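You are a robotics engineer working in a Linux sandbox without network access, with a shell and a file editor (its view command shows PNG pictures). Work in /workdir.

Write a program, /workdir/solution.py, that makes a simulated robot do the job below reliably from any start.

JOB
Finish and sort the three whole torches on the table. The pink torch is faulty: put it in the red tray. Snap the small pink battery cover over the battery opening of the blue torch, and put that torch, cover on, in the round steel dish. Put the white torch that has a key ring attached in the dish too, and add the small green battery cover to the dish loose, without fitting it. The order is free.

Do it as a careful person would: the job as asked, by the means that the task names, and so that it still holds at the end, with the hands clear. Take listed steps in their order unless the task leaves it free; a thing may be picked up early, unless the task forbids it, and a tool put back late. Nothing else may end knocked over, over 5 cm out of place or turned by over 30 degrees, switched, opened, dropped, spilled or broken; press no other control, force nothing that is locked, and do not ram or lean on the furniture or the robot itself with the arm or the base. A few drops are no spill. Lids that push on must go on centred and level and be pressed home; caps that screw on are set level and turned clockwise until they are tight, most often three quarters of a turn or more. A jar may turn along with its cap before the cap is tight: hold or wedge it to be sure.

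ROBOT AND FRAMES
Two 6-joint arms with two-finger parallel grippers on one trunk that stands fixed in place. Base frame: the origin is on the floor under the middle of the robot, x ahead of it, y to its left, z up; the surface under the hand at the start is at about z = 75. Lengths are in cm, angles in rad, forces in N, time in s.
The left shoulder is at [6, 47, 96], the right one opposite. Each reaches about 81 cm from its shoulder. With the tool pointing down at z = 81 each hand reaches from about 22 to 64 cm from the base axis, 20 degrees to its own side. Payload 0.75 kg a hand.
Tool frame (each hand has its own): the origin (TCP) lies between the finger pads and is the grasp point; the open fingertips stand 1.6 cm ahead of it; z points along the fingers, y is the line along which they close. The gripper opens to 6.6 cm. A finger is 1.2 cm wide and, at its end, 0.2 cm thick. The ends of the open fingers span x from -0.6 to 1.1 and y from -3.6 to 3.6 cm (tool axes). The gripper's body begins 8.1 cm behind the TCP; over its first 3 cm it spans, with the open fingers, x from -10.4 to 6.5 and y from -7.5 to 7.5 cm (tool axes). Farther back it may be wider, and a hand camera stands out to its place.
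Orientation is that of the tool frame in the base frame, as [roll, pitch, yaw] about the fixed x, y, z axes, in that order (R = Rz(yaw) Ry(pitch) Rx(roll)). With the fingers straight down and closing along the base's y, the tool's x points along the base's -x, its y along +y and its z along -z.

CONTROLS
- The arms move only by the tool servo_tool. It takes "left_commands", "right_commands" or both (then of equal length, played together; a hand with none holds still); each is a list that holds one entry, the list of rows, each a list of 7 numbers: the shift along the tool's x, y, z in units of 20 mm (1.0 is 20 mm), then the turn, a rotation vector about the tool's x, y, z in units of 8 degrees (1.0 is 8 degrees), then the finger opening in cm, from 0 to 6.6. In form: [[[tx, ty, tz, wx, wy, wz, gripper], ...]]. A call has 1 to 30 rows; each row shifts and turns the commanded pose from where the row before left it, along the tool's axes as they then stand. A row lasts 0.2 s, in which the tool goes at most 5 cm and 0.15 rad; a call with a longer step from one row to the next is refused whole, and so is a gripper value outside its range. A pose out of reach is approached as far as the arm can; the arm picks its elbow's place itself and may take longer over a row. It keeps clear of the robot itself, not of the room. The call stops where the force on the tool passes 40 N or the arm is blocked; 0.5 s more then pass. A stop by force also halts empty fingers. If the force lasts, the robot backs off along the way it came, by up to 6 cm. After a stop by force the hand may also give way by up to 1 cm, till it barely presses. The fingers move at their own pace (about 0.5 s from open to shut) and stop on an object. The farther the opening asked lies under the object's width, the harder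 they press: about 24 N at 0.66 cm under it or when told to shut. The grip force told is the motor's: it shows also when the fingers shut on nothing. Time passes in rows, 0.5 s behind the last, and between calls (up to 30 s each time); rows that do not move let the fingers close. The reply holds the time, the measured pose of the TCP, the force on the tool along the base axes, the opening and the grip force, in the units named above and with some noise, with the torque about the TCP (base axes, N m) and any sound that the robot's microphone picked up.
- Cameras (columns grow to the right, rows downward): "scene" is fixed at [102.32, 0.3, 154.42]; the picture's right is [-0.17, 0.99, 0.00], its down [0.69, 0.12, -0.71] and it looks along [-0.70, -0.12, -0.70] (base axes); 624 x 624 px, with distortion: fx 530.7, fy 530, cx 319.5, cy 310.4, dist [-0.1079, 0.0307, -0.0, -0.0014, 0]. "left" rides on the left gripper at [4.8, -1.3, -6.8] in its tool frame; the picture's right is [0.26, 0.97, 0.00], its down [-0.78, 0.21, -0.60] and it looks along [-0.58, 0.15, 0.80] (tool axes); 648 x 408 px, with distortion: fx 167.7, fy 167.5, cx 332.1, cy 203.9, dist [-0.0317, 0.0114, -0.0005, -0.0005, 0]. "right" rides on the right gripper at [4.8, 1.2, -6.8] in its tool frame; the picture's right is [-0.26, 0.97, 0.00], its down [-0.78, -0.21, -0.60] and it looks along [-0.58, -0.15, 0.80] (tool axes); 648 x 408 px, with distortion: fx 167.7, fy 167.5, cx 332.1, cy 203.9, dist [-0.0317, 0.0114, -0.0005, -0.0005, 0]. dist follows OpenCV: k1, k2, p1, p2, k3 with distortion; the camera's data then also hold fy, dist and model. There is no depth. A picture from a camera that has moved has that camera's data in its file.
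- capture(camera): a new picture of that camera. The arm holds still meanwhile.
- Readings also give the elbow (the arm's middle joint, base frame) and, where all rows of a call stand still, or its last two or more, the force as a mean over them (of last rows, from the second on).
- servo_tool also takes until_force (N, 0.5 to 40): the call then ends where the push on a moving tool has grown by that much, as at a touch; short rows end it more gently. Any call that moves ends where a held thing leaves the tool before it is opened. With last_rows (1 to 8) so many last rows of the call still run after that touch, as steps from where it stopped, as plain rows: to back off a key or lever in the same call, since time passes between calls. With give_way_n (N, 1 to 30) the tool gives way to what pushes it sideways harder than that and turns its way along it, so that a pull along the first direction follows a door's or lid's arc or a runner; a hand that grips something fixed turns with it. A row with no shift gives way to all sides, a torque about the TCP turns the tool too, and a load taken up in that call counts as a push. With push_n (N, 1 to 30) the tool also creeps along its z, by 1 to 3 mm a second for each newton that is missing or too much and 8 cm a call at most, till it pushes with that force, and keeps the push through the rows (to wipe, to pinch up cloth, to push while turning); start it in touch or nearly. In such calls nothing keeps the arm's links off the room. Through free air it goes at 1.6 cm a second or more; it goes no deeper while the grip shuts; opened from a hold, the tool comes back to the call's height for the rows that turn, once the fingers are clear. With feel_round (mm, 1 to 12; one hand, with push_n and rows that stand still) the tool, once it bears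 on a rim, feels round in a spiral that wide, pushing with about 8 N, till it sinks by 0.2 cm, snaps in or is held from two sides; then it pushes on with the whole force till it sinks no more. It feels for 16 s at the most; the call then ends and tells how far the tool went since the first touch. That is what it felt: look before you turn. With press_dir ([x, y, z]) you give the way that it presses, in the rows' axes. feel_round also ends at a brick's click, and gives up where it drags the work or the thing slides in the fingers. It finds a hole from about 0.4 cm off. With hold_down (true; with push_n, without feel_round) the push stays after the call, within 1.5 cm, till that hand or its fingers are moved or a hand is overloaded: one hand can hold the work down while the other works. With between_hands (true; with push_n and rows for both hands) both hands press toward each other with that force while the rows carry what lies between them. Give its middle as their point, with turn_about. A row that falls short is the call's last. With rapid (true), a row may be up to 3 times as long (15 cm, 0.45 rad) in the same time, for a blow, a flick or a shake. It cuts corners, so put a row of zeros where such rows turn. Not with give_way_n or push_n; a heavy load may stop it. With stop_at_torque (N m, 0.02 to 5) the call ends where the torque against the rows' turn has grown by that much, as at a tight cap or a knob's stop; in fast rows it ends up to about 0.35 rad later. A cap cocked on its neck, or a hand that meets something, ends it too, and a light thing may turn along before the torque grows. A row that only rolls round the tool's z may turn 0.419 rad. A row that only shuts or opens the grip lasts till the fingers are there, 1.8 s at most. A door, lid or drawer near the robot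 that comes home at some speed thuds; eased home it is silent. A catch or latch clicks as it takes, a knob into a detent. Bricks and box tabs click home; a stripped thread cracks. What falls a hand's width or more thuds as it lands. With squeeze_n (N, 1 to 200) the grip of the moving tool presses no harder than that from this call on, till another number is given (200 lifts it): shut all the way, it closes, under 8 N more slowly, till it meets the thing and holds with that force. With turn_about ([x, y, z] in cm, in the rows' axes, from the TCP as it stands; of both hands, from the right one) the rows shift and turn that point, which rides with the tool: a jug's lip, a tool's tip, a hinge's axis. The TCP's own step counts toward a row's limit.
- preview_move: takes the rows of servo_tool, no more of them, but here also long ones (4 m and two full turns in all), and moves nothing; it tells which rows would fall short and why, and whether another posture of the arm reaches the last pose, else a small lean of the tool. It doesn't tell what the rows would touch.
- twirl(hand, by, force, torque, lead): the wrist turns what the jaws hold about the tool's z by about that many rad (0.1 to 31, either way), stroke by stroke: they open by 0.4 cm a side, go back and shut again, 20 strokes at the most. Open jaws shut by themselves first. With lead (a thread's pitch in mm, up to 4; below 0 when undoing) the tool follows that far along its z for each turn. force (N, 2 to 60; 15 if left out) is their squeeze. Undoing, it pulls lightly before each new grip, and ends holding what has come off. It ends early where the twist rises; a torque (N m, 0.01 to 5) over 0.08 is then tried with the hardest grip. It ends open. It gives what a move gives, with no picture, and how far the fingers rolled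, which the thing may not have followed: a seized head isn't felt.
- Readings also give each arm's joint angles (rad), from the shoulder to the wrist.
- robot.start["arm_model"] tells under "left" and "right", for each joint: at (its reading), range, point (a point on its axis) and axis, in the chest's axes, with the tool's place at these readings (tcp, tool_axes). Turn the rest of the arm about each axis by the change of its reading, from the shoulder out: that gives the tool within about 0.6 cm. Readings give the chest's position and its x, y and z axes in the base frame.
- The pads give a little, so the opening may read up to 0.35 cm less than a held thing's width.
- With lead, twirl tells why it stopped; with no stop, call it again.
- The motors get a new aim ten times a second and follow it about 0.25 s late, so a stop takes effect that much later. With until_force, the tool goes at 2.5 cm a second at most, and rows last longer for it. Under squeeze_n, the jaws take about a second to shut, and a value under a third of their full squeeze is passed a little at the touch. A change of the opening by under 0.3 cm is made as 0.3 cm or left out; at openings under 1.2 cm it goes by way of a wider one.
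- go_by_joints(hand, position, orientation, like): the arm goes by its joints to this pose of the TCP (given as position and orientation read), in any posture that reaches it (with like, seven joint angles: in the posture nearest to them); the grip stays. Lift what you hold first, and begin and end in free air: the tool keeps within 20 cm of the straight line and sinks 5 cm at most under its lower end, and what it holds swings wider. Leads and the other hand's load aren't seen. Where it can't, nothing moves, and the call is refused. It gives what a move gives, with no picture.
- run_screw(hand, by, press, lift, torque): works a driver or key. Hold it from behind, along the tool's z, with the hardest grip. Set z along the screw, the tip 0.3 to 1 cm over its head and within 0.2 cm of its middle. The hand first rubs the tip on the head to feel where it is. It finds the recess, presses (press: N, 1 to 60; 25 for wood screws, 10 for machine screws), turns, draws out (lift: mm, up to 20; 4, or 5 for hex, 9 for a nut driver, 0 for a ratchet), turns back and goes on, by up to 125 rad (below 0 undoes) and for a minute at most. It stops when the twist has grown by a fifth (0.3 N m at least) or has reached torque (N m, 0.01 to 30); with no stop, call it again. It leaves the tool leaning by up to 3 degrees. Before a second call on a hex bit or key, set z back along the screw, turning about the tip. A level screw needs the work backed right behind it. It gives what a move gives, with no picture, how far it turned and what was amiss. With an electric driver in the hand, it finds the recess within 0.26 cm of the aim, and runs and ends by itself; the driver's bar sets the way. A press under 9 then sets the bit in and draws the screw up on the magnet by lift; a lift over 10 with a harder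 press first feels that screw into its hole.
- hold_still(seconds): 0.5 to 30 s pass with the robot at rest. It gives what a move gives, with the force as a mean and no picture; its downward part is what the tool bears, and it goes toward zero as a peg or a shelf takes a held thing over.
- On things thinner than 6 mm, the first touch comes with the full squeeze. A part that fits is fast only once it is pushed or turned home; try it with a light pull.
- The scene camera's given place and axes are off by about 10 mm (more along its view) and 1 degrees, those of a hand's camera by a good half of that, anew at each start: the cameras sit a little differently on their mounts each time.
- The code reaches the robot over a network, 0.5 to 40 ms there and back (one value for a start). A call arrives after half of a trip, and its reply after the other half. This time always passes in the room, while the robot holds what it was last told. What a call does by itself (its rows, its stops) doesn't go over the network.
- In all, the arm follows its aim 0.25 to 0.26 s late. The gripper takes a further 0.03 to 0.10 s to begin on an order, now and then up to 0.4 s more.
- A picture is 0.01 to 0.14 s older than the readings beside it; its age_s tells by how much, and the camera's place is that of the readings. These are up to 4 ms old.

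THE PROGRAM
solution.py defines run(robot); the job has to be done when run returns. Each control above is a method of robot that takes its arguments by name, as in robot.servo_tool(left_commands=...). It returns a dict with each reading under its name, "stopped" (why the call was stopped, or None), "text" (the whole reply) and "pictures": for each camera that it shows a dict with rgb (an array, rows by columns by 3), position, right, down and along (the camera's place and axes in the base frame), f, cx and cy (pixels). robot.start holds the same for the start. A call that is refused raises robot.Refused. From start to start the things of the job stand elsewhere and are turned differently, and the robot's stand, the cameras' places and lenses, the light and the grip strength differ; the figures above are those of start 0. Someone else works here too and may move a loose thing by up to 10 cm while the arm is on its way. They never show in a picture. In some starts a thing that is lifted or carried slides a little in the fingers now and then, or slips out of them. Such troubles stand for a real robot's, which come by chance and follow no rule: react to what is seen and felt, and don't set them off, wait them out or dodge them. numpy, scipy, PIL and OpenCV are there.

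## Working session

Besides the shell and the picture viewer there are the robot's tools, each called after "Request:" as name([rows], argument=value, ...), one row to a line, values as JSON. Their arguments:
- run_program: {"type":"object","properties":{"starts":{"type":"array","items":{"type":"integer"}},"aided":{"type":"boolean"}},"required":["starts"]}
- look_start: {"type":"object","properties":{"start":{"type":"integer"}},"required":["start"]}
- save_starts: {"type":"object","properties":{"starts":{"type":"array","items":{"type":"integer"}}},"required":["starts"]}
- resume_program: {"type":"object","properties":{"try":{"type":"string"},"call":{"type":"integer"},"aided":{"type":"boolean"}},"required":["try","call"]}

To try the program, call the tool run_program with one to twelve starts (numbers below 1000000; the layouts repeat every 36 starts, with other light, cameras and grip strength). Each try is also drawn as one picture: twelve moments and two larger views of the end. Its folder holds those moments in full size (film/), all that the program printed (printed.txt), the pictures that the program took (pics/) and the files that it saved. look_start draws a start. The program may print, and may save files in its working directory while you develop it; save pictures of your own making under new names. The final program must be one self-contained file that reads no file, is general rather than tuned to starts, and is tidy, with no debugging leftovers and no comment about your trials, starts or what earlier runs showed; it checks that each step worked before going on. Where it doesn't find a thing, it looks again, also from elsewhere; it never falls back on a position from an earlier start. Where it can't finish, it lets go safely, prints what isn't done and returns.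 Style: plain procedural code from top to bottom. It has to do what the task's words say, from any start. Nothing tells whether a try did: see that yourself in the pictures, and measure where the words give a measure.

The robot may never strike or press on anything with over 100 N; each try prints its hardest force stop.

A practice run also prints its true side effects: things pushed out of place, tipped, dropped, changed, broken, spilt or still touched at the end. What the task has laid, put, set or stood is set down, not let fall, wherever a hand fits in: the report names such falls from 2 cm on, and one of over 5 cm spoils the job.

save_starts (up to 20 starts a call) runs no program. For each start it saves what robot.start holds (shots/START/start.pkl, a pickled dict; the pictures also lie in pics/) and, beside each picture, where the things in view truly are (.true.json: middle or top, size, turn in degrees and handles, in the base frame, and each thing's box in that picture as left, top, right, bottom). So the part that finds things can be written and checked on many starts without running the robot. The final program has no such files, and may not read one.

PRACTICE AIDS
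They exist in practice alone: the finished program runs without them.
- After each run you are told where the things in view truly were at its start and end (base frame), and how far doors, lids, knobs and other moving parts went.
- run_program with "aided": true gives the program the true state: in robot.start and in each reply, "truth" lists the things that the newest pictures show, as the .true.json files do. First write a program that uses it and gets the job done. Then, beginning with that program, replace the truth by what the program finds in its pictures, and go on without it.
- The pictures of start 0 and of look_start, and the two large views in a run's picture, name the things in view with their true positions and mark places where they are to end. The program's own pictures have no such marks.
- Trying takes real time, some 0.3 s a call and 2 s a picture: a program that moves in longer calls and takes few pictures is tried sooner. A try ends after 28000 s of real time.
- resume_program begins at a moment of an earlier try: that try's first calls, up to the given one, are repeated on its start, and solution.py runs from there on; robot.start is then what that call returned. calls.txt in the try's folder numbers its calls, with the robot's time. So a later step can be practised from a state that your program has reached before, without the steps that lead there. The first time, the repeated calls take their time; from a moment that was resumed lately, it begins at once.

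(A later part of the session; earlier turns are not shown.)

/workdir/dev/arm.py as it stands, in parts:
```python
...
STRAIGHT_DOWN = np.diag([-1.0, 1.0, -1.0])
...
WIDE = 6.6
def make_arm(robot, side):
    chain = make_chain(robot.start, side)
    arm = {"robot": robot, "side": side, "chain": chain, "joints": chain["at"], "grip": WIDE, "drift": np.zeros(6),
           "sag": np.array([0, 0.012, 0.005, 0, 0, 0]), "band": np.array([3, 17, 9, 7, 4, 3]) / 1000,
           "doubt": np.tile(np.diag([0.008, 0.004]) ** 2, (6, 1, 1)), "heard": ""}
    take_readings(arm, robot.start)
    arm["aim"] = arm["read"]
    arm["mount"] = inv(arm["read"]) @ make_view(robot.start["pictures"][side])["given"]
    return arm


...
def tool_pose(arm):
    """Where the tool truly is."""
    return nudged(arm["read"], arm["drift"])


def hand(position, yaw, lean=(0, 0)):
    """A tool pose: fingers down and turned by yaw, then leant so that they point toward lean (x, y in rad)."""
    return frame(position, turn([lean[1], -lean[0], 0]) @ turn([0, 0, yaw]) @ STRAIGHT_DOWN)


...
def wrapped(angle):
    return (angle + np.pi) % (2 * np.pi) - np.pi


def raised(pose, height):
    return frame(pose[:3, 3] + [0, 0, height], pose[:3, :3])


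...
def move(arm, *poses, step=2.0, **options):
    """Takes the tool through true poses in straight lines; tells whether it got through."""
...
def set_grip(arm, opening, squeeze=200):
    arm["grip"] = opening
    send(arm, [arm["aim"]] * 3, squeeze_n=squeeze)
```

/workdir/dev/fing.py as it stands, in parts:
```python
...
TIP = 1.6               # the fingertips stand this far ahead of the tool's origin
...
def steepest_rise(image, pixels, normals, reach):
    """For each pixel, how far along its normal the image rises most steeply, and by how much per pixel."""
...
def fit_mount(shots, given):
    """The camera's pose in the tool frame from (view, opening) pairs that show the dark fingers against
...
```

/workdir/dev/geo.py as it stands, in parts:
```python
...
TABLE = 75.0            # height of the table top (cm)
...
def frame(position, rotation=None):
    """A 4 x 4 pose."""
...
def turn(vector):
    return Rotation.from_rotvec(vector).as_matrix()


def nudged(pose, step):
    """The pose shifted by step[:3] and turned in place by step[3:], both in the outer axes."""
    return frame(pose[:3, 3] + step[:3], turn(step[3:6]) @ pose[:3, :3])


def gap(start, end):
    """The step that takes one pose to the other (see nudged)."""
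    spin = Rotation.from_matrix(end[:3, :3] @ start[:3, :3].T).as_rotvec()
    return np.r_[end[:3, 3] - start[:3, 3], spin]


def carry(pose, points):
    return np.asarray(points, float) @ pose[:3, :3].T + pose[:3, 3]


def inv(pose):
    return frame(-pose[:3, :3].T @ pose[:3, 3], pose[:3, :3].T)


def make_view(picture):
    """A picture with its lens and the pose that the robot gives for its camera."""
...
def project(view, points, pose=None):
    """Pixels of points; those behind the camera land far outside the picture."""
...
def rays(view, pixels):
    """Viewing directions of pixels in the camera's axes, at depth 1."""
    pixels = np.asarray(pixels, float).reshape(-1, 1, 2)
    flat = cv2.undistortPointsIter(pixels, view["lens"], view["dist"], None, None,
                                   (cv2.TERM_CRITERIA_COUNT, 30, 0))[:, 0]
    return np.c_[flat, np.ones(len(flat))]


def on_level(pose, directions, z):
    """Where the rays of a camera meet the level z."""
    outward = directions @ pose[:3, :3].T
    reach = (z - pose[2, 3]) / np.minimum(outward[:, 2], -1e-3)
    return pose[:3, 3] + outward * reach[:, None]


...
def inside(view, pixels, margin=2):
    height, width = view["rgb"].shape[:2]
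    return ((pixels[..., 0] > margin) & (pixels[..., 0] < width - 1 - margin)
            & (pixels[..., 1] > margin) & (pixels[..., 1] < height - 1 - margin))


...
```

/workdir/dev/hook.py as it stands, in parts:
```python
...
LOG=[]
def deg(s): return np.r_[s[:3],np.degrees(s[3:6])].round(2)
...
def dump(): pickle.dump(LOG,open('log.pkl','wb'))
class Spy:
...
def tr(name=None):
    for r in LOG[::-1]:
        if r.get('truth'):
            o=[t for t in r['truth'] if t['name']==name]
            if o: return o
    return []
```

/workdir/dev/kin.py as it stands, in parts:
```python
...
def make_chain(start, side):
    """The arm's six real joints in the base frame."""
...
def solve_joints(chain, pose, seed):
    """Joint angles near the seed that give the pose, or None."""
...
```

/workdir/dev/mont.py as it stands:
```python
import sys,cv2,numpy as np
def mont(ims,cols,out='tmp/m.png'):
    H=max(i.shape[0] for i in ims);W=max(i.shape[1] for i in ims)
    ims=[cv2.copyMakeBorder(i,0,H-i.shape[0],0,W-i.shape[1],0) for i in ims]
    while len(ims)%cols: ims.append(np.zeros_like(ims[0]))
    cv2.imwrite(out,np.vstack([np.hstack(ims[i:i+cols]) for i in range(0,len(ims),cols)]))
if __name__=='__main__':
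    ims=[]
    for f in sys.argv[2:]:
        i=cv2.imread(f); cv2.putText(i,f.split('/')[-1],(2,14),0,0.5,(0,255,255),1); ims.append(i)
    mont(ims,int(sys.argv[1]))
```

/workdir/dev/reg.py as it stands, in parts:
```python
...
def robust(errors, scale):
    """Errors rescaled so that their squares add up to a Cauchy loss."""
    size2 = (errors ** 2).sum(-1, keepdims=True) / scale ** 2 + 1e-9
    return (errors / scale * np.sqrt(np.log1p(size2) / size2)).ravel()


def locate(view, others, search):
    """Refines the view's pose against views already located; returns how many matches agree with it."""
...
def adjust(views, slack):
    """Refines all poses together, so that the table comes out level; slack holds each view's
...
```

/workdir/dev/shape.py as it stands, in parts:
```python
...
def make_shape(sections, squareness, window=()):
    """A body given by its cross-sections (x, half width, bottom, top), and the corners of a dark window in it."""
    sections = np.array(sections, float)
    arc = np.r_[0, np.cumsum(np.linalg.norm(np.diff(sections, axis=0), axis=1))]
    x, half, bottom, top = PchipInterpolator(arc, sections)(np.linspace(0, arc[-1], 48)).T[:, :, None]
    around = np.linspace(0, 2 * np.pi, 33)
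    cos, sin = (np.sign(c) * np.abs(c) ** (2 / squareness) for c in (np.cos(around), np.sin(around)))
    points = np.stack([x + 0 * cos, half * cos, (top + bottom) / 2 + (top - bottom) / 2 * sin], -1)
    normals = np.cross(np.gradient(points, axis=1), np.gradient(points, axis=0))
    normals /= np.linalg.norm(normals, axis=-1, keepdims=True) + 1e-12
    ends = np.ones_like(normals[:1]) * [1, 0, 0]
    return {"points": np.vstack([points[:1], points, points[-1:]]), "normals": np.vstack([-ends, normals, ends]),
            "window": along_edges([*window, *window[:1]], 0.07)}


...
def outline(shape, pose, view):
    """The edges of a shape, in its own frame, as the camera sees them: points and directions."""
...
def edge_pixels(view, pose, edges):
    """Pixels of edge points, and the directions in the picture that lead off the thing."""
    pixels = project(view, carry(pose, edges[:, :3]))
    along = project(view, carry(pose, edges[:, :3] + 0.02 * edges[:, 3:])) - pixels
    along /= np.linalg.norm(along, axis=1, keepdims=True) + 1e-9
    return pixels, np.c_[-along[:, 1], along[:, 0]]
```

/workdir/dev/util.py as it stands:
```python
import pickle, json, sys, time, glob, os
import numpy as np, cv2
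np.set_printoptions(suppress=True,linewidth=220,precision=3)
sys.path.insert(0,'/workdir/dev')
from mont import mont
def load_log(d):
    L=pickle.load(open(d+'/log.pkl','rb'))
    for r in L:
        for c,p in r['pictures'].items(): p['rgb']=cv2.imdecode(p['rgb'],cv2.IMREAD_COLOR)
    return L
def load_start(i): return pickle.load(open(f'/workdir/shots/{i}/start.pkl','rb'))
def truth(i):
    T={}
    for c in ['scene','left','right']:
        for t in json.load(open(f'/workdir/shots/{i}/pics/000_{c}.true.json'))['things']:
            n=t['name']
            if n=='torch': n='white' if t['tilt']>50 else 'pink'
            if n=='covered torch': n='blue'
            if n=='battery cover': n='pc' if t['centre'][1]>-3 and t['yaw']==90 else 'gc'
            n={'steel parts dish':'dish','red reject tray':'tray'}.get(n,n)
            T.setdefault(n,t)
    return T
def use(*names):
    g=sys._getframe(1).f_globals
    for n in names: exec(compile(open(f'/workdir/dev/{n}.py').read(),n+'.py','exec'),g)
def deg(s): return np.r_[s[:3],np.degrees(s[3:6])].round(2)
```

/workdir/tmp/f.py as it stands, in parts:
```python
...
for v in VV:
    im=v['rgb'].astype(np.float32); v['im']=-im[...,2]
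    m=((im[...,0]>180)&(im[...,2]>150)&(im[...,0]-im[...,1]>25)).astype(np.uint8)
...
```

View /workdir/tmp/m.png

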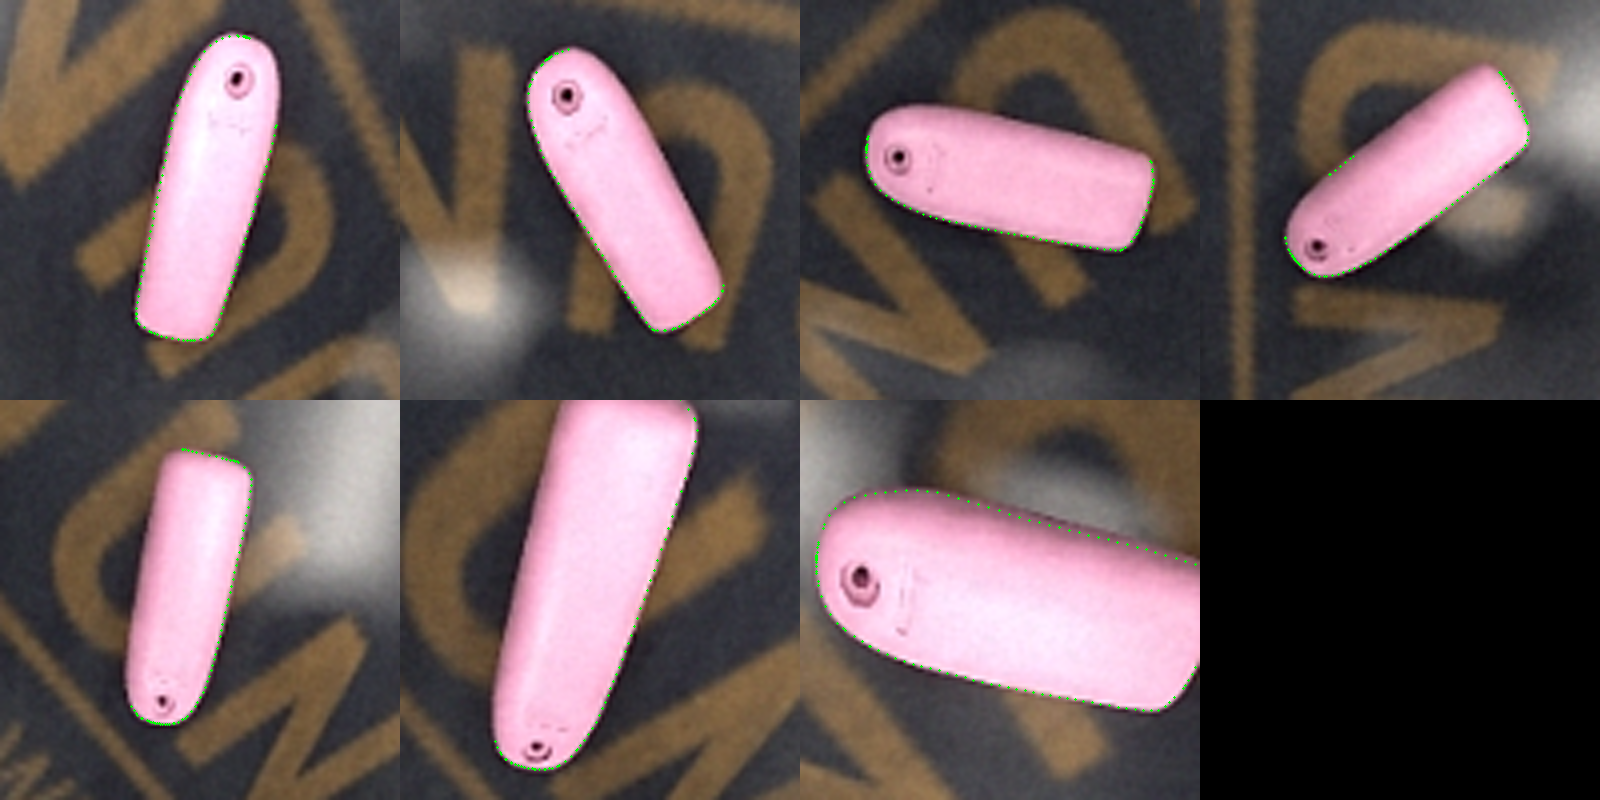

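```bash
cd /workdir; python - <<'E'
s=open('dev/shape.py').read()
s=s.replace("""    around = np.linspace(0, 2 * np.pi, 33)
""","""    around = np.arange(-1, 34) * np.pi / 16
""").replace("""    normals /= np.linalg.norm(normals, axis=-1, keepdims=True) + 1e-12
""","""    points, normals = points[:, 1:-1], normals[:, 1:-1]
    normals /= np.linalg.norm(normals, axis=-1, keepdims=True) + 1e-12
""")
s+='''

def fit_pose(shape, pose, views, image_of, slack, reaches=(6, 3, 2, 2)):
    """Moves a shape, within its slack, onto the edges at which image_of(view) falls off.
    Returns the pose and the share of the outline that was found."""
    start, step, slack = pose, np.zeros(6), np.array(slack, float)
    images = [-image_of(view) for view in views]
    for reach in reaches:
        found, count = [], 0
        for view, image in zip(views, images):
            edges = outline(shape, pose, view)
            pixels, normals = edge_pixels(view, pose, edges)
            offsets, strength = steepest_rise(image, pixels, normals, reach)
            clear = (strength > 10) & inside(view, pixels, 3)
            found.append((view, edges[clear, :3], (pixels + normals * offsets[:, None])[clear], normals[clear]))
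            count += len(edges)

        def misses(step):
            return np.concatenate([((project(view, carry(nudged(start, step), points)) - seen) * normals).sum(1)
                                   for view, points, seen, normals in found])

        step = least_squares(lambda step: np.r_[robust(misses(step)[:, None], 0.2 * reach) / 2, step / slack],
                             step, x_scale=[1, 1, 1, .3, .3, .3], method="lm").x
        pose = nudged(start, step)
    return pose, (np.abs(misses(step)) < 0.8).sum() / max(count, 1)
'''
open('dev/shape.py','w').write(s)
s=open('dev/arm.py').read()
s=s.replace("""    arm["mount"] = inv(arm["read"]) @ make_view(robot.start["pictures"][side])["given"]
""","""    arm["mount"] = arm["given mount"] = inv(arm["read"]) @ make_view(robot.start["pictures"][side])["given"]
""")
open('dev/arm.py','w').write(s)
E
sed -i "s/v\['im'\]=-im\[...,2\]/v['im']=-np.minimum(im[...,2],im[...,0])/" tmp/f.py; python tmp/f.py | tail -9; python tmp/e.py | tail -12
cat > dev/see.py <<'E'


# ---------------------------------------------------------------- looking with a hand

def snap_view(arm):
    """A picture from the hand's camera, posed as the arm believes."""
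    view = make_view(arm["robot"].capture(camera=arm["side"])["pictures"][arm["side"]])
    arm["read"] = view["given"] @ inv(arm["given mount"])
    solved = solve_joints(arm["chain"], arm["read"], arm["joints"])
    arm["joints"] = arm["joints"] if solved is None else solved
    view["given"], view["pose"] = arm["read"] @ arm["mount"], tool_pose(arm) @ arm["mount"]
    return view


def look(world, arm):
    """A picture located on the table's print, which also tells where the tool truly is."""
    view = snap_view(arm)
    believed = view["pose"]
    nearest = min(world["map"][1:], key=lambda other: np.linalg.norm(other["pose"][:2, 3] - believed[:2, 3]))
    for search in (1.5, 4.0):
        view["pose"] = believed
        view["located"] = locate(view, [world["map"][0], nearest], search) >= 25
        if view["located"]:
            arm["drift"] = gap(arm["read"], view["pose"] @ inv(arm["mount"]))
            return view
    view["pose"] = believed
    return view


def calibrate(arm):
    """Finds the camera's place on the gripper from the fingers, held up against the wall."""
    side = 1 if arm["side"] == "left" else -1
    move(arm, hand([48, 20 * side, 103], -0.55 * side, [0.85, -0.52 * side]))
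    shots = []
    for opening in (2.5, WIDE):
        set_grip(arm, opening)
        shots.append((snap_view(arm), arm["opening"]))
    arm["mount"], share = fit_mount(shots, arm["given mount"])
    return share


def survey(world):
    """Calibrates both hands, and ties pictures from them and from the scene camera into one map."""
    scene = make_view(world["robot"].start["pictures"]["scene"])
    views = [scene]
    for arm, side in zip(world["arms"], (1, -1)):
        move(arm, hand([30, 24 * side, 102], 0))
    for arm, side in zip(world["arms"], (1, -1)):
        print(calibrate(arm))
        for x, y, z in ((46, 16, 95), (32, 8, 92), (32, 30, 95)):
            move(arm, hand([x, y * side, z], -0.5 * side))
            view = snap_view(arm)
            if locate(view, [scene], 6) >= 30:
                views.append(view)
    adjust(views, [(0.8, 0.012)] + [(1.0, 0.08)] * (len(views) - 1))
    world["map"] = views
E
```

```text
2 0.10901614138945775 [39.841  4.838  1.573  0.985]
[[-1.8    0.033  0.009  0.065]
 [-1.7    0.328 -0.027  0.196]
 [-1.4    0.518 -0.039  0.241]
 [-0.8    0.621 -0.115  0.356]
 [ 0.     0.634 -0.097  0.378]
 [ 1.     0.615 -0.079  0.351]
 [ 1.65   0.567 -0.04   0.292]
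 [ 1.8    0.346 -0.047  0.232]] [2.583]
2 0.179600395204929 0.18586662562741554 2119 {14: array([ 33.25 , -15.626,   0.702,   1.01 ]), 24: array([31.821, 14.272, -2.787,  1.008])}
[[-3.15   0.098  0.187  0.004]
 [-3.     0.501  0.745  0.087]
 [-2.6    0.842  1.244  0.082]
 [-2.     1.07   1.541  0.101]
 [-1.2    1.178  1.637  0.12 ]
 [-0.4    1.167  1.636  0.1  ]
 [ 0.3    1.056  1.426  0.078]
 [ 0.8    1.033  1.106  0.105]
 [ 1.3    1.145  1.133  0.137]
 [ 2.2    1.296  1.243  0.129]
 [ 3.15   1.304  1.371  0.068]] [ 2.255 -1.777 -0.169  0.414  1.533  1.523]
```

```bash
cd /workdir; cat > dev/models.py <<'E'


# ---------------------------------------------------------------- the things

# Cross-sections (x, half width, bottom, top) in cm. A torch's x runs from its tail to its lens and its z
# through the battery opening; a cover's x runs from its round end, with the screw hole, to its square end.
TORCH_SECTIONS = [(-3.15, 0.1, -0.18, 0.19), (-3.0, 0.5, -0.66, 0.83), (-2.6, 0.84, -1.16, 1.33),
                  (-2.0, 1.07, -1.44, 1.64), (-1.2, 1.18, -1.52, 1.76), (-0.4, 1.17, -1.54, 1.74),
                  (0.3, 1.06, -1.35, 1.5), (0.8, 1.03, -1.0, 1.21), (1.3, 1.145, -1.0, 1.27),
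                  (2.2, 1.3, -1.11, 1.37), (3.15, 1.3, -1.3, 1.44)]
COVER_SECTIONS = [(-1.8, 0.03, 0.01, 0.07), (-1.7, 0.33, -0.03, 0.2), (-1.4, 0.52, -0.04, 0.25),
                  (-0.8, 0.62, -0.1, 0.36), (0.0, 0.635, -0.1, 0.38), (1.0, 0.615, -0.08, 0.35),
                  (1.65, 0.57, -0.04, 0.29), (1.8, 0.35, -0.04, 0.23)]
OPENING = [(-1.777, 0.414, 1.53), (-0.169, 0.414, 1.53), (-0.169, -0.414, 1.53), (-1.777, -0.414, 1.53)]
TORCH = make_shape(TORCH_SECTIONS, 2.25)
OPEN_TORCH = make_shape(TORCH_SECTIONS, 2.25, OPENING)
COVER = make_shape(COVER_SECTIONS, 2.6)
STANDING = frame([0, 0, 1.5], turn([0, np.radians(7), 0]))      # a torch on its narrow side
SEAT = frame([-0.97, 0, 1.4])                                   # the fitted cover in the torch's frame


def on_table(x, y, yaw):
    return frame([x, y, TABLE], turn([0, 0, yaw]))


def bright_blue(view):
    return view["rgb"][..., 2].astype(np.float32)


def bright_pink(view):
    return view["rgb"][..., ::2].min(2).astype(np.float32)
E
cat > dev/e7.py <<'E'
def blob(view,mask,near,z):
    n,lab,st,ce=cv2.connectedComponentsWithStats(mask.astype(np.uint8)); c=project(view,np.array(near))
    k=1+np.argmin(np.linalg.norm(ce[1:]-c,axis=1)+1000*(st[1:,4]<40)); return on_level(view['pose'],rays(view,ce[k]),z)[0]
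def show(tag,p):
    print(tag,p[:3,3],np.degrees(Rotation.from_matrix(p[:3,:3]).as_euler('xyz')).round(1))
def truths():
    for n in('covered torch','battery cover'):
        for t in tr(n): print('   T',n,t['centre'],t['yaw'],t['tilt'])
def settle(world,a,p,tol=0.06,n=4):
    for i in range(n):
        ok=move(a,p); e=gap(tool_pose(a),p)
        if np.linalg.norm(e[:3])<tol: break
    v=look(world,a); print('  settle',i,ok,deg(e),'seen',deg(gap(tool_pose(a),p)),v['located'],a['force']); return v
def run(robot):
    robot=Spy(robot)
    try:
        world={'robot':robot,'arms':[make_arm(robot,s) for s in('left','right')]}
        ct=[t for t in tr('battery cover') if t['yaw']==90][0]; bt=tr('covered torch')[0]
        survey(world); print(len(world['map']),deg(gap(world['map'][0]['given'],world['map'][0]['pose'])))
        a=world['arms'][0]; b=a['chain']['points'][0,:2]
        yaw=np.radians(bt['yaw']); flip=abs(wrapped(np.pi/2+0.9))>2.6
        c=np.array(ct['centre']); set_grip(a,2.6)
        move(a,hand(c+[0,0,10],np.pi/2)); v=look(world,a); print(deg(a['drift']))
        im=v['rgb'].astype(int); c=blob(v,(im[...,0]>170)&(im[...,2]>140)&(im[...,0]-im[...,1]>25),c,75.25)
        cov,sh=fit_pose(COVER,on_table(c[0],c[1],np.pi/2),[v],bright_pink,[1,1,.01,.005,.005,.3]); show(('cover',sh),cov)
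        G=frame([0,0,TIP+0.05],STRAIGHT_DOWN)
        for h in(3,0.8):
            v=settle(world,a,raised(cov@G,h))
            cov,sh=fit_pose(COVER,cov,[v],bright_pink,[1,1,.01,.005,.005,.3]); show(('cover',sh),cov)
        v=settle(world,a,cov@G)
        set_grip(a,0,12); print('grip',a['opening'],LOG[-1]['left_grasp_force']); v=look(world,a); truths()
        held=inv(tool_pose(a))@cov; show('held0',held)
        v=settle(world,a,raised(tool_pose(a),6),1); truths(); print(a['opening'])
        def inhand(v,held):
            held,sh=fit_pose(COVER,held,[dict(v,pose=a['mount'])],bright_pink,[.5,.05,.1,.1,.1,.03]); show(('held',sh),held); return held
        held=inhand(v,held)
        c=np.array(bt['centre']); move(a,raised(tool_pose(a),4),hand(c+[0,0,10],yaw)); v=look(world,a); held=inhand(v,held)
        im=v['rgb'].astype(int); c=blob(v,(im[...,2]>135)&(im[...,2]-im[...,0]>18),c,76.5)
        tor=on_table(c[0],c[1],yaw)@STANDING
        def torch(v,tor,r=(6,3,2,2)):
            tor,sh=fit_pose(OPEN_TORCH,tor,[v],bright_blue,[1,1,.1,.02,.02,.3],r); show(('torch',sh),tor); return tor
        tor=torch(v,tor,(12,6,3,2,2))
        for h in(4,2.5,1.2,0.5):
            v=settle(world,a,tor@SEAT@frame([0,0,h])@inv(held)); held=inhand(v,held)
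            if h>2: tor=torch(v,tor)
            show('cover in torch',inv(tor)@tool_pose(a)@held); truths()
        for h in(0.3,0.1,-0.1,-0.3,-0.6):
            a['heard']=''
            v=settle(world,a,tor@SEAT@frame([0,0,h])@inv(held),n=1); held=inhand(v,held)
            show('cover in torch',inv(tor)@tool_pose(a)@held); truths()
        set_grip(a,2.6); v=look(world,a)
        settle(world,a,raised(tool_pose(a),5),1); truths()
    except Exception: traceback.print_exc()
    dump()
E
cat > mk.sh <<'E'
#!/bin/bash
cd /workdir; cat dev/geo.py dev/kin.py dev/arm.py dev/reg.py dev/fing.py dev/shape.py dev/models.py dev/see.py dev/hook.py dev/$1.py > solution.py; python -m py_compile solution.py
E
chmod +x mk.sh; ./mk.sh e7
```

```text
(no output)
```

Request:
run_program(starts=[0], aided=true)

```text
start 0: the program ran to its end; ended at 146 s after 81 calls; force stops 0; side effects: none; picture: runs/009_start0/film.png
truly, at the start (base frame, cm): torch middle [47.0, 13.6, 76.5], turned 27.0 degrees; red reject tray middle [25.6, 23.2, 76.7], turned 152.0 degrees; covered torch middle [24.8, 6.5, 76.5], turned -31.0 degrees; steel parts dish middle [41.7, -13.1, 76.7], turned -73.0 degrees; battery cover middle [21.7, -24.2, 75.2], turned 134.0 degrees; torch middle [64.9, -22.9, 76.2], turned -69.0 degrees; battery cover middle [35.0, 10.0, 75.2], turned 90.0 degrees; index card middle [51.0, -57.0, 75.1], turned 90.0 degrees; microfibre cloth middle [29.8, -66.3, 75.3], its own corners [[40.6, -76.5, 75.3], [40.1, -56.1, 75.3], [19.5, -56.5, 75.3], [20.0, -76.9, 75.4]], 100% lying open; hair tie middle [66.7, -36.2, 81.1], turned 90.0 degrees; mating upper half middle [57.0, 13.8, 75.7], turned 41.0 degrees; tuck box lid middle [67.0, -37.0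, 80.4], turned to -0.0 degrees (shut 0.0, open 150.0); sponge middle [64.5, -56.0, 76.6]; lower shell middle [58.5, 9.9, 75.7], turned 71.0 degrees; light module middle [58.4, 3.9, 75.7], turned -131.0 degrees; tuck box middle [66.7, -37.0, 77.7], turned 90.0 degrees
truly, at the end (base frame, cm): torch middle [47.0, 13.6, 76.5], turned 27.0 degrees; red reject tray middle [25.6, 23.2, 76.7], turned 152.0 degrees; covered torch middle [26.5, 8.8, 76.2], turned -35.0 degrees; steel parts dish middle [41.7, -13.1, 76.7], turned -73.0 degrees; battery cover middle [21.7, -24.2, 75.2], turned 134.0 degrees; torch middle [64.9, -22.9, 76.2], turned -69.0 degrees; torch button middle [26.4, 7.6, 76.5], slid to -0.0 (shut 0.0, open 0.1); battery cover middle [35.3, 10.1, 75.2], turned 88.0 degrees; mating upper half middle [57.0, 13.8, 75.7], turned 41.0 degrees; light module middle [58.4, 3.9, 75.7], turned -131.0 degrees; lower shell middle [58.5, 9.9, 75.7], turned 71.0 degrees; light module middle [58.1, -2.0, 75.5], turned -96.0 degrees; hair tie middle [66.7, -36.2, 81.1], turned 90.0 degrees; light module middle [61.6, 2.3, 75.7], turned -106.0 degrees; tuck box lid middle [67.0, -37.0, 80.4], turned to -0.0 degrees (shut 0.0, open 150.0); index card middle [51.0, -57.0, 75.1], turned 90.0 degrees
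truly, parts that move: tuck box lid turns from 0 (shut) to 150 (open) degrees: -0 at the start, -0 to -0 on the way, -0 at the end; press ram slides from 0 (shut) to 52 (open) mm: -0 at the start, -0 to -0 on the way, -0 at the end; screwdriver direction slider slides from 0 (shut) to 7 (open) mm: 0 at the start, 0 to 0 on the way, 0 at the end; press lever turns from 0 (shut) to 100 (open) degrees: -0 at the start, -0 to -0 on the way, -0 at the end; torch button slides from 0 (shut) to 1 (open) mm: -0 at the start, -0 to -0 on the way, -0 at the end
np.float64(0.08527131782945736)) [-1.12   0.246  1.848] [-175.6    1.4  177.5]
cover in torch [-0.598 -0.071  1.857] [0.3 0.7 0. ]
   T covered torch [24.8, 6.5, 76.5] -31.0 7
   T battery cover [21.7, -24.2, 75.2] 134.0 0
   T battery cover [35.3, 10.1, 75.2] 88.0 0
  settle 0 True [-0.02  0.04 -0.05  0.08  0.18 -0.28] seen [-0.    0.03 -0.01  0.12  0.16 -0.3 ] True [ 3.6 -7.4 -1.4]
('held', np.float64(0.0)) [-1.12   0.246  1.848] [-175.6    1.4  177.5]
cover in torch [-0.946 -0.019  1.713] [-0.1 -0.2  0.3]
   T covered torch [24.8, 6.5, 76.5] -31.0 7
   T battery cover [21.7, -24.2, 75.2] 134.0 0
   T battery cover [35.3, 10.1, 75.2] 88.0 0
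  settle 0 True [-0.   -0.02 -0.04 -0.05  0.02 -0.4 ] seen [ 0.01 -0.01 -0.04 -0.06  0.02 -0.33] True [ 1.  -2.  -2.4]
('held', np.float64(0.023255813953488372)) [-0.637  0.245  1.856] [-175.6    2.2  177.5]
cover in torch [-1.477  0.026  1.541] [ 0.  -0.8  0.4]
   T covered torch [24.8, 6.5, 76.5] -31.0 7
   T battery cover [21.7, -24.2, 75.2] 134.0 0
   T battery cover [35.3, 10.1, 75.2] 88.0 0
  settle 0 True [ 0.03 -0.15  0.    0.03 -0.24 -0.26] seen [ 0.05 -0.14  0.04 -0.01 -0.23 -0.26] True [-5.4  8.5 -1. ]
('held', np.float64(0.20930232558139536)) [0.06  0.253 1.849] [-175.2    3.   177.1]
cover in torch [-1.78   0.125  1.275] [ 0.3 -0.5  0.7]
   T covered torch [24.8, 6.5, 76.5] -31.0 7
   T battery cover [21.7, -24.2, 75.2] 134.0 0
   T battery cover [35.3, 10.1, 75.2] 88.0 0
  settle 0 True [ 0.2   0.07 -0.16  0.17 -0.11 -0.08] seen [ 0.22  0.06 -0.13  0.22 -0.11 -0.07] True [-2.1  2.6  2.6]
('held', np.float64(0.15503875968992248)) [0.606 0.232 1.854] [-174.6    3.4  176.9]
cover in torch [-1.688 -0.162  1.232] [ 0.3 -0.4  0.2]
   T covered torch [24.8, 6.4, 76.5] -31.0 8
   T battery cover [21.7, -24.2, 75.2] 134.0 0
   T battery cover [35.3, 10.1, 75.2] 88.0 0
  settle 0 True [ 0.22  0.21 -0.49  0.48 -0.09  0.18] seen [ 0.24  0.19 -0.46  0.56 -0.14  0.16] True [-7.7  9.3  5.3]
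('held', np.float64(0.1937984496124031)) [1.027 0.247 1.834] [-174.4    2.5  177.1]
cover in torch [-1.543 -0.25   1.286] [-0.3  0.7 -0.5]
   T covered torch [24.8, 6.2, 76.4] -30.0 13
   T battery cover [21.7, -24.2, 75.2] 134.0 0
   T battery cover [35.3, 10.1, 75.2] 88.0 0
  settle 0 True [-0.22 -0.05  0.44 -0.47 -0.02  0.15] seen [-0.2  -0.11  0.4  -0.42 -0.03  0.24] True [  6.2 -12.1   0.4]
   T covered torch [26.5, 8.8, 76.2] -35.0 104
   T battery cover [21.7, -24.2, 75.2] 134.0 0
   T battery cover [35.3, 10.1, 75.2] 88.0 0
```

```bash
cd /workdir; head -70 runs/009_start0/printed.txt | cut -c1-200; ls runs/009_start0/pics
```

```text
1.0
0.875
7 [-0.15 -0.45  0.    0.14  0.06  0.11]
[ 0.16 -0.33  0.02  0.4   0.51 -0.41]
('cover', np.float64(1.0)) [35.195 10.017 74.999] [-0.   0.  90.3]
  settle 3 True [-0.1  -0.13  0.05 -0.31  0.26  0.33] seen [-0.15 -0.11  0.15 -0.3   0.23  0.2 ] True [ 0.6 -0.7 -2.1]
('cover', np.float64(1.0)) [35.194 10.015 74.999] [-0.   0.  90.3]
  settle 3 True [ 0.06 -0.09  0.13 -0.09 -0.21  0.15] seen [-0.07 -0.11  0.17 -0.38 -0.07  0.25] True [-1.5  2.7 -2. ]
('cover', np.float64(0.9922480620155039)) [35.194 10.012 74.998] [-0.  0. 90.]
  settle 3 True [-0.15 -0.03  0.03 -0.17 -0.01  0.08] seen [-0.15 -0.03  0.06 -0.11 -0.01  0.  ] True [-6.6  7.8 -0.6]
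grip 1.05 10.0
   T covered torch [24.8, 6.5, 76.5] -31.0 7
   T battery cover [21.7, -24.2, 75.2] 134.0 0
   T battery cover [35.4, 10.0, 75.4] 90.0 13
held0 [-0.142  0.352  1.815] [-179.7    0.2 -179.9]
   !! 46 stopped in row 3 (left hand): the held thing left the tool; the commanded pose is now the measured one
  settle 1 True [-0.21  0.09  0.02  0.35  0.37 -0.14] seen [-0.26  0.07  0.01  0.32  0.45 -0.08] True [-2.   3.1 -2. ]
   T covered torch [24.8, 6.5, 76.5] -31.0 7
   T battery cover [21.7, -24.2, 75.2] 134.0 0
   T battery cover [35.3, 10.1, 75.2] 88.0 0
0.0
('held', np.float64(0.0)) [-0.142  0.352  1.815] [-179.7    0.2 -179.9]
('held', np.float64(0.0)) [-0.142  0.352  1.815] [-179.7    0.2 -179.9]
('torch', np.float64(0.988950276243094)) [24.987  6.439 76.52 ] [  0.    6.5 -30.9]
  settle 3 True [-0.01 -0.01 -0.05 -0.13  0.14  0.21] seen [-0.   -0.01 -0.08  0.03 -0.03  0.26] True [ 2.7 -6.8 -0.7]
('held', np.float64(0.023255813953488372)) [-0.346  0.342  1.817] [-179.2    0.2  179.8]
('torch', np.float64(0.8100558659217877)) [24.976  6.456 76.533] [  0.3   6.9 -31.1]
cover in torch [-0.8    0.016  5.46 ] [ 0.2 -0.4  0.1]
   T covered torch [24.8, 6.5, 76.5] -31.0 7
   T battery cover [21.7, -24.2, 75.2] 134.0 0
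   T battery cover [35.3, 10.1, 75.2] 88.0 0
  settle 3 True [-0.25 -0.16  0.11 -0.17  0.51  0.3 ] seen [-0.28 -0.17  0.18 -0.21  0.64  0.34] True [ 0.9 -2.5 -1.3]
('held', np.float64(0.046511627906976744)) [-0.564  0.307  1.829] [-177.8    0.6  179. ]
('torch', np.float64(0.6871508379888268)) [24.964  6.466 76.555] [  0.3   6.9 -31.1]
cover in torch [-0.551  0.271  3.711] [ 1.9 -0.9  0.6]
   T covered torch [24.8, 6.5, 76.5] -31.0 7
   T battery cover [21.7, -24.2, 75.2] 134.0 0
   T battery cover [35.3, 10.1, 75.2] 88.0 0
  settle 0 True [-0.01  0.01  0.02  0.    0.07 -0.3 ] seen [ 0.04  0.05  0.03  0.05 -0.03 -0.39] True [ 0.2  0.  -1.8]
('held', np.float64(0.13953488372093023)) [-0.672  0.257  1.851] [-176.     2.   177.8]
cover in torch [-0.872 -0.116  2.546] [ 1.7 -1.4  1.6]
   T covered torch [24.8, 6.5, 76.5] -31.0 7
   T battery cover [21.7, -24.2, 75.2] 134.0 0
   T battery cover [35.3, 10.1, 75.2] 88.0 0
  settle 3 True [ 0.09 -0.01 -0.03  0.11 -0.14  0.13] seen [ 0.08 -0.01  0.02  0.09 -0.16  0.18] True [-1.3  2.1 -1.2]
('held', np.float64(0.08527131782945736)) [-1.12   0.246  1.848] [-175.6    1.4  177.5]
cover in torch [-0.598 -0.071  1.857] [0.3 0.7 0. ]
   T covered torch [24.8, 6.5, 76.5] -31.0 7
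   T battery cover [21.7, -24.2, 75.2] 134.0 0
   T battery cover [35.3, 10.1, 75.2] 88.0 0
  settle 0 True [-0.02  0.04 -0.05  0.08  0.18 -0.28] seen [-0.    0.03 -0.01  0.12  0.16 -0.3 ] True [ 3.6 -7.4 -1.4]
('held', np.float64(0.0)) [-1.12   0.246  1.848] [-175.6    1.4  177.5]
cover in torch [-0.946 -0.019  1.713] [-0.1 -0.2  0.3]
   T covered torch [24.8, 6.5, 76.5] -31.0 7
   T battery cover [21.7, -24.2, 75.2] 134.0 0
   T battery cover [35.3, 10.1, 75.2] 88.0 0
  settle 0 True [-0.   -0.02 -0.04 -0.05  0.02 -0.4 ] seen [ 0.01 -0.01 -0.04 -0.06  0.02 -0.33] True [ 1.  -2.  -2.4]
('held', np.float64(0.023255813953488372)) [-0.637  0.245  1.856] [-175.6    2.2  177.5]
cover in torch [-1.477  0.026  1.541] [ 0.  -0.8  0.4]
   T covered torch [24.8, 6.5, 76.5] -31.0 7
   T battery cover [21.7, -24.2, 75.2] 134.0 0
   T battery cover [35.3, 10.1, 75.2] 88.0 0
  settle 0 True [ 0.03 -0.15  0.    0.03 -0.24 -0.26] seen [ 0.05 -0.14  0.04 -0.01 -0.23 -0.26] True [-5.4  8.5 -1. ]
('held', np.float64(0.20930232558139536)) [0.06  0.253 1.849] [-175.2    3.   177.1]
cover in torch [-1.78   0.125  1.275] [ 0.3 -0.5  0.7]
   T covered torch [24.8, 6.5, 76.5] -31.0 7
   T battery cover [21.7, -24.2, 75.2] 134.0 0
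   T battery cover [35.3, 10.1, 75.2] 88.0 0
  settle 0 True [ 0.2   0.07 -0.16  0.17 -0.11 -0.08] seen [ 0.22  0.06 -0.13  0.22 -0.11 -0.07] True [-2.1  2.6  2.6]
('held', np.float64(0.15503875968992248)) [0.606 0.232 1.854] [-174.6    3.4  176.9]
000_left.json
000_left.png
000_right.json
000_right.png
000_scene.json
000_scene.png
007_left.json
007_left.png
009_left.json
009_left.png
012_left.json
012_left.png
014_left.json
014_left.png
017_left.json
017_left.png
021_right.json
021_right.png
023_right.json
023_right.png
026_right.json
026_right.png
028_right.json
028_right.png
031_right.json
031_right.png
036_left.json
036_left.png
042_left.json
042_left.png
048_left.json
048_left.png
054_left.json
054_left.png
057_left.json
057_left.png
060_left.json
060_left.png
063_left.json
063_left.png
069_left.json
069_left.png
075_left.json
075_left.png
077_left.json
077_left.png
083_left.json
083_left.png
086_left.json
086_left.png
088_left.json
088_left.png
090_left.json
090_left.png
093_left.json
093_left.png
095_left.json
095_left.png
097_left.json
097_left.png
100_left.json
100_left.png
```

```bash
cd /workdir; cat > dev/crop.py <<'E'
import sys,glob; sys.path.insert(0,'/workdir/dev')
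from util import *
d=glob.glob('runs/'+sys.argv[1]+'*')[0]; w=int(sys.argv[2]); ims=[]
for n in sys.argv[3:]:
    for f in (sorted(glob.glob(d+'/pics/*.png'))[slice(*[int(x) if x else None for x in n.split(':')])] if ':' in n else glob.glob(d+'/pics/%03d_*.png'%int(n))):
        i=cv2.imread(f)
        if 'scene' not in f and w:
            c=(332,190); i=cv2.copyMakeBorder(i,100,100,0,0,0)[c[1]+100-w//2:c[1]+100+w//2,c[0]-w//2:c[0]+w//2]; i=cv2.resize(i,(400,400),interpolation=cv2.INTER_CUBIC)
        cv2.putText(i,f.split('/')[-1],(2,14),0,0.5,(0,255,255),1); ims.append(i)
mont(ims,4 if w else 3)
E
python dev/crop.py 009 140 48 54 57 60 63 69 83 93
```

```text
(no output)
```

View /workdir/tmp/m.png

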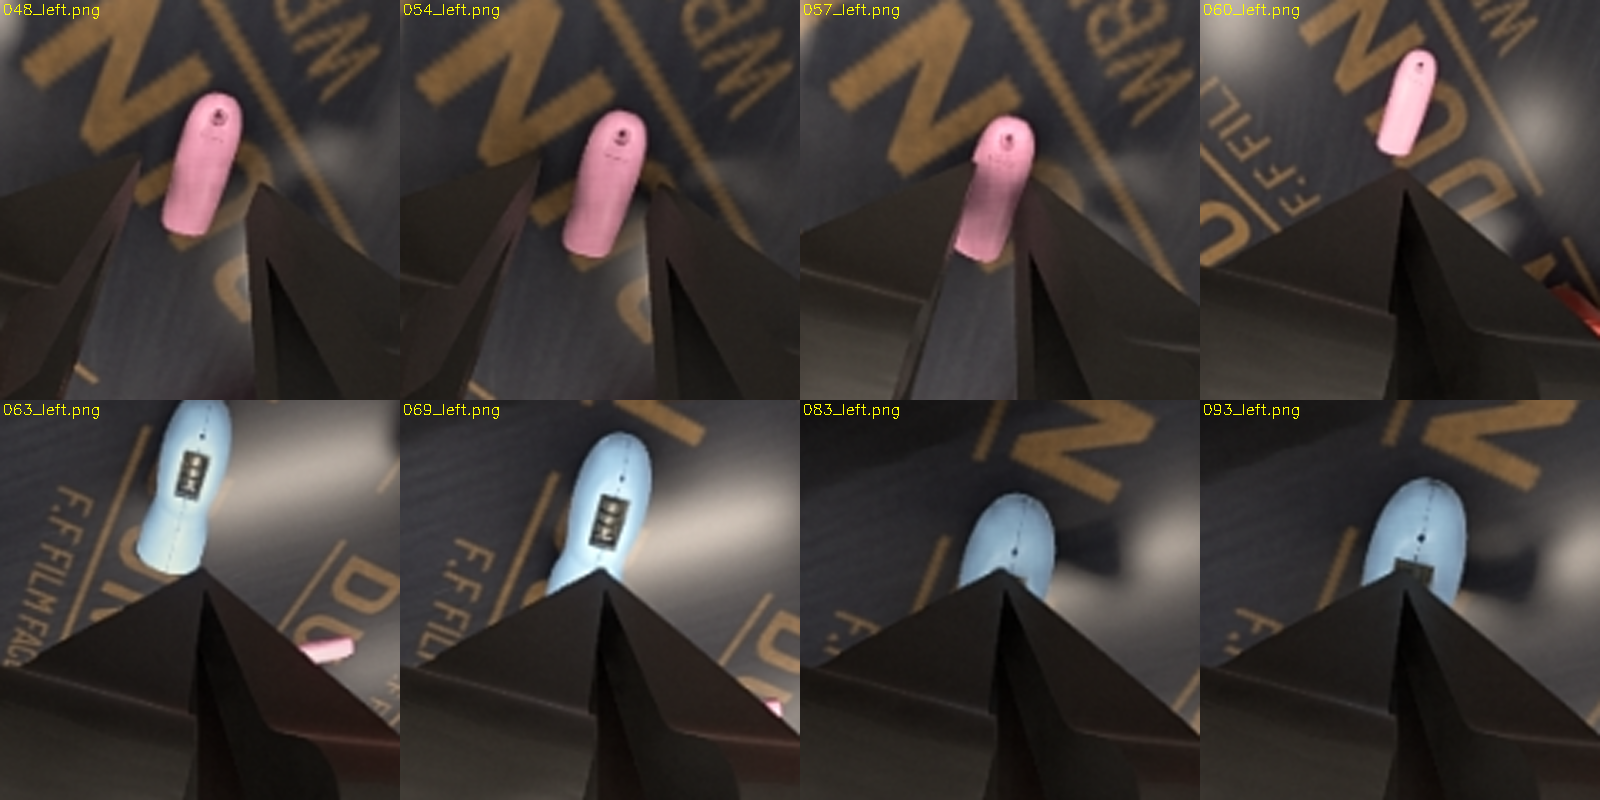

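```bash
cd /workdir; cat > tmp/g.py <<'E'
import sys; sys.path.insert(0,'dev')
from util import *
use('geo','kin','arm')
L=load_log(glob.glob('runs/'+sys.argv[1]+'*')[0]); side=sys.argv[4] if len(sys.argv)>4 else 'left'
ch=make_chain(L[0],side)
def rd(r): return frame(r[side+'_position'],Rotation.from_euler('xyz',r[side+'_orientation']).as_matrix())
aim=rd(L[0]); q=ch['at']; gm=inv(aim)@make_view(L[0]['pictures'][side])['given']
for i,r in enumerate(L):
    show=int(sys.argv[2])<=i<=int(sys.argv[3])
    if r['tag']=='servo_tool' and side+'_commands' in r['args']:
        A=[]
        for row in r['args'][side+'_commands'][0]:
            aim=aim@frame(np.array(row[:3])*2,turn(np.array(row[3:6])*np.radians(8))); A.append(aim)
        q0=q; q=solve_joints(ch,rd(r),np.array(r[side+'_joint angles'])[ch['real']])
        if show: 
            led=solve_joints(ch,A[-2],q); rest=solve_joints(ch,A[-1],q)
            print(i,'%6.1f'%r['clock'],'moved',((q-q0)*1e3).round(1),'led-q',((led-q)*1e3).round(1),'rest-q',((rest-q)*1e3).round(1),np.array(r[side+'_position']),len(A))
        if r['stopped']: aim=rd(r)
    if r['tag']=='capture' and side in r['pictures']:
        p=make_view(r['pictures'][side])['given']@inv(gm); q2=solve_joints(ch,p,q)
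        if show: print(i,'  pic creep',((q2-q)*1e3).round(1))
E
python tmp/g.py 009 28 66
```

```text
28   pic creep [ 0.4  1.8 -1.7 -2.1 -0.2  1. ]
29   71.8 moved [  -1.9   68.6   73.6   18.  -151.3   12.8] led-q [ -4.5  13.9   8.9  18.2 -12.1  -3.2] rest-q [-3.1 -1.2  1.4 -4.9 -9.1 -4.2] [34.78 10.34 79.71] 7
30   73.4 moved [ -3.4   4.8  -0.5 -12.1 -14.5  -5.2] led-q [ -4.2  11.3  -6.1 -16.4  -3.1  -3.5] rest-q [-1.5 -3.9  0.6  5.4  2.  -2.5] [35.2  10.38 79.5 ] 5
31   74.9 moved [-0.3 -0.2 -1.4 19.5  7.4 -4.9] led-q [ -1.2 -19.7  -6.2   8.3   0.9   2.6] rest-q [ -1.2  -4.6   1.1 -10.2  -2.5   2.6] [34.91 10.27 79.54] 5
32   76.5 moved [ -0.   -1.1   0.4 -19.3   1.2   4.4] led-q [ -1.2 -20.3   0.6 -10.2   0.7  -0.7] rest-q [-1.2 -4.4  0.6  5.8 -3.2 -1.7] [35.14 10.48 79.58] 5
33   pic creep [-0.9  2.6 -3.1 -1.9  1.5  0.1]
34   79.0 moved [  0.4  39.2  12.4  12.2 -52.9  -1.8] led-q [ 1.  15.8  1.   7.7 -2.5 -0.9] rest-q [-1.6 -0.4 -6.4 -6.6  1.5 -0.9] [34.91 10.43 77.46] 6
35   80.7 moved [ -0.1   8.5 -13.9 -15.7   9.8   4.6] led-q [-1.5  9.2 -1.8 -6.7 -3.1 -4.4] rest-q [-1.5 -7.5  3.9  6.5 -6.3 -5.4] [35.22 10.44 77.39] 5
36   82.2 moved [ 0.6 -0.7  8.6 17.2 -8.9 -6.1] led-q [ -2.1 -24.4   2.    4.3  -1.4  -1.7] rest-q [-2.1 -8.3 -2.7 -7.4  1.  -0.7] [34.9  10.37 77.22] 5
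37   83.8 moved [-1.6 -2.5 -0.5 -5.4  3.6 -2.2] led-q [ -0.6 -24.2  -7.1 -14.9   0.3   3.7] rest-q [-0.6 -7.3 -2.8 -4.3 -1.5  2.7] [35.02 10.47 77.35] 5
38   pic creep [-0.3  2.3 -3.5 -2.7  2.6  1.3]
39   86.2 moved [  0.3  10.3   6.5   2.3 -19.2   0.8] led-q [ 2.  14.6 -2.5  6.9 -3.4 -0.7] rest-q [-0.7 -2.7 -7.  -4.1 -1.5 -0.7] [34.94 10.49 76.72] 5
40   87.8 moved [  1.6   1.2  -2.3 -10.4  -0.    3.2] led-q [  1.   14.9 -10.3  -4.9  -1.5  -3.9] rest-q [-1.8 -2.8 -6.4  5.8 -1.5 -3.9] [35.05 10.49 76.72] 5
41   89.3 moved [-1.1 -0.2 -3.4 10.3 -1.6 -5.6] led-q [-0.9 15.9 -8.3  7.8  0.1 -0. ] rest-q [-0.9 -2.  -4.  -1.9  0.1  1.7] [35.07 10.29 76.81] 5
42   90.8 moved [-1.8  6.  -6.  -3.5  6.8  0.4] led-q [ 0.9 10.7  2.  -8.3 -4.8  3.8] rest-q [ 0.9 -7.3  2.   1.3 -6.6  2.4] [35.17 10.39 76.67] 5
43   pic creep [-0.2  0.3 -0.1 -2.5 -0.9  0.7]
44   94.0 moved [-0.4 -3.5 -2.3 -1.6 -4.   1.7] led-q [ 1.3 -3.8  4.3  2.8 -2.6  0.7] rest-q [ 1.3 -3.8  4.3  2.8 -2.6  0.7] [35.35 10.23 76.89] 3
45   pic creep [-0.2  2.4 -3.3 -2.3  2.2  0.9]
46   96.2 moved [ -0.2 -73.6 -27.8  -1.4  95.1   0.2] led-q [ -1.4 -61.3  -9.5  -0.5  45.3  -1.5] rest-q [ -1.4 -43.4  -5.2  -0.5  44.1   0.2] [35.63  9.94 81.01] 7
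47   97.8 moved [ -1.8 -37.8  -2.2  -1.7  38.8   0.9] led-q [  0.4 -23.4  -7.3   1.2   6.5  -0.7] rest-q [ 0.4 -5.6 -2.9  1.2  5.2 -0.7] [35.62 10.14 82.84] 5
48   pic creep [-0.3  2.1 -2.2 -2.1  1.1 -0.4]
49  104.0 moved [  239.1  -136.5    94.8     3.2    61.  -1878.2] led-q [  3.6 -22.3   2.4   6.9   2.6   1.2] rest-q [ 0.9 -4.5 -1.8 -2.4  3.8  2.9] [24.75  6.84 86.57] 24
50   pic creep [ 0.6 -1.   1.9 -0.9 -1.7  0.9]
51  106.9 moved [-24.9 123.4 -97.7  78.5  78.2 -56.8] led-q [-3.5 11.8 -9.  10.7  6.  -4.3] rest-q [-0.7 -6.  -4.7  1.4  4.7 -2.7] [24.69  6.24 83.65] 8
52  108.5 moved [-2.6 -1.7 -9.8  3.9  5.7 -6.4] led-q [ -2.2 -22.6  -1.6   9.7  -0.5  -2.1] rest-q [ 0.9 -5.   3.2  0.3 -0.4 -0.3] [24.84  6.03 83.98] 5
53  110.0 moved [ 4.7  0.9  3.9 -3.2  0.5  6.6] led-q [-0.4 -5.7  6.1  3.4 -2.3 -4.7] rest-q [-3.4 -5.7  2.   3.4 -0.9 -6.5] [24.63  6.11 83.84] 5
54  111.6 moved [-2.3 -0.9  1.9 -0.8 -2.8 -6. ] led-q [-4.4 -4.8  6.2 13.5 -3.2 -3.9] rest-q [-2.4 -4.8  1.3  4.2 -0.5 -2.9] [24.74  6.16 83.83] 5
55   pic creep [ 0.2  0.6  0.2 -0.  -1.   0.2]
56  114.1 moved [  2.9  15.6  24.1   8.8 -34.2  -6.6] led-q [-0.5 17.4  4.9 10.6 -8.1 -5. ] rest-q [-2.6 -0.1 -0.2  1.  -5.  -4. ] [24.34  6.37 82.5 ] 5
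57  115.6 moved [-0.9 13.3 -1.7 -6.8 -4.2  1.3] led-q [-4.1  7.1  1.4  7.5 -6.9 -5.5] rest-q [ -2.1 -11.2   1.4   7.5  -3.2  -5.5] [24.47  6.48 81.93] 5
58  117.3 moved [-3.3 -6.2  0.3  7.4 -3.9 -5.3] led-q [  1.1 -25.    6.1   9.6  -3.6  -1.4] rest-q [ 1.1 -7.6  1.1  0.1  0.1 -0.3] [24.56  6.34 82.2 ] 5
59  119.0 moved [  0.9  -1.6   4.  -12.5  -2.7   1.4] led-q [  2.2 -24.5   2.5   2.6   7.    0.4] rest-q [ 0.2 -6.7 -2.6 12.1  3.3 -0.7] [24.69  6.49 82.16] 5
60   pic creep [ 0.1 -0.2  1.6  1.6 -1.7 -0.4]
61  121.4 moved [ -5.4   7.9  30.9  43.1 -42.9 -33.6] led-q [-3.8 11.4  4.3 12.1 -2.7 -8.9] rest-q [-1.6 -6.6 -0.6  6.3  2.  -7.5] [24.11  6.58 81.07] 5
62   pic creep [ 0.1  1.3 -1.   0.4  0.2 -0.1]
63  123.8 moved [-19.3   7.5  10.   42.9  -7.1 -66.8] led-q [-2.7 15.7  2.9 11.9 -6.  -8.6] rest-q [-0.4 -2.2 -2.   6.  -1.4 -6.6] [24.11  6.85 80.58] 5
64  125.5 moved [ 1.6  6.4 -4.9  2.6 -2.  -6.9] led-q [ 0.6 11.4 -2.6  3.5 -5.2 -3. ] rest-q [-1.6 -6.8  2.2  3.5 -0.4 -0.9] [24.07  6.69 80.41] 5
65  127.0 moved [-0.4 -2.7  7.8 -5.5 -5.8 -0.5] led-q [ -1.4 -22.9  -0.1   3.1   5.3   2.8] rest-q [-1.4 -4.8 -4.2  9.   5.3  0.8] [24.11  6.87 80.33] 5
66  128.5 moved [ 0.3 -1.4 -1.7  6.2  4.6  0.8] led-q [-1.7 -3.3 -7.4  9.1  5.5  4.5] rest-q [-1.7 -3.3 -3.7  3.9  0.7  1.8] [24.    6.81 80.45] 5
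```

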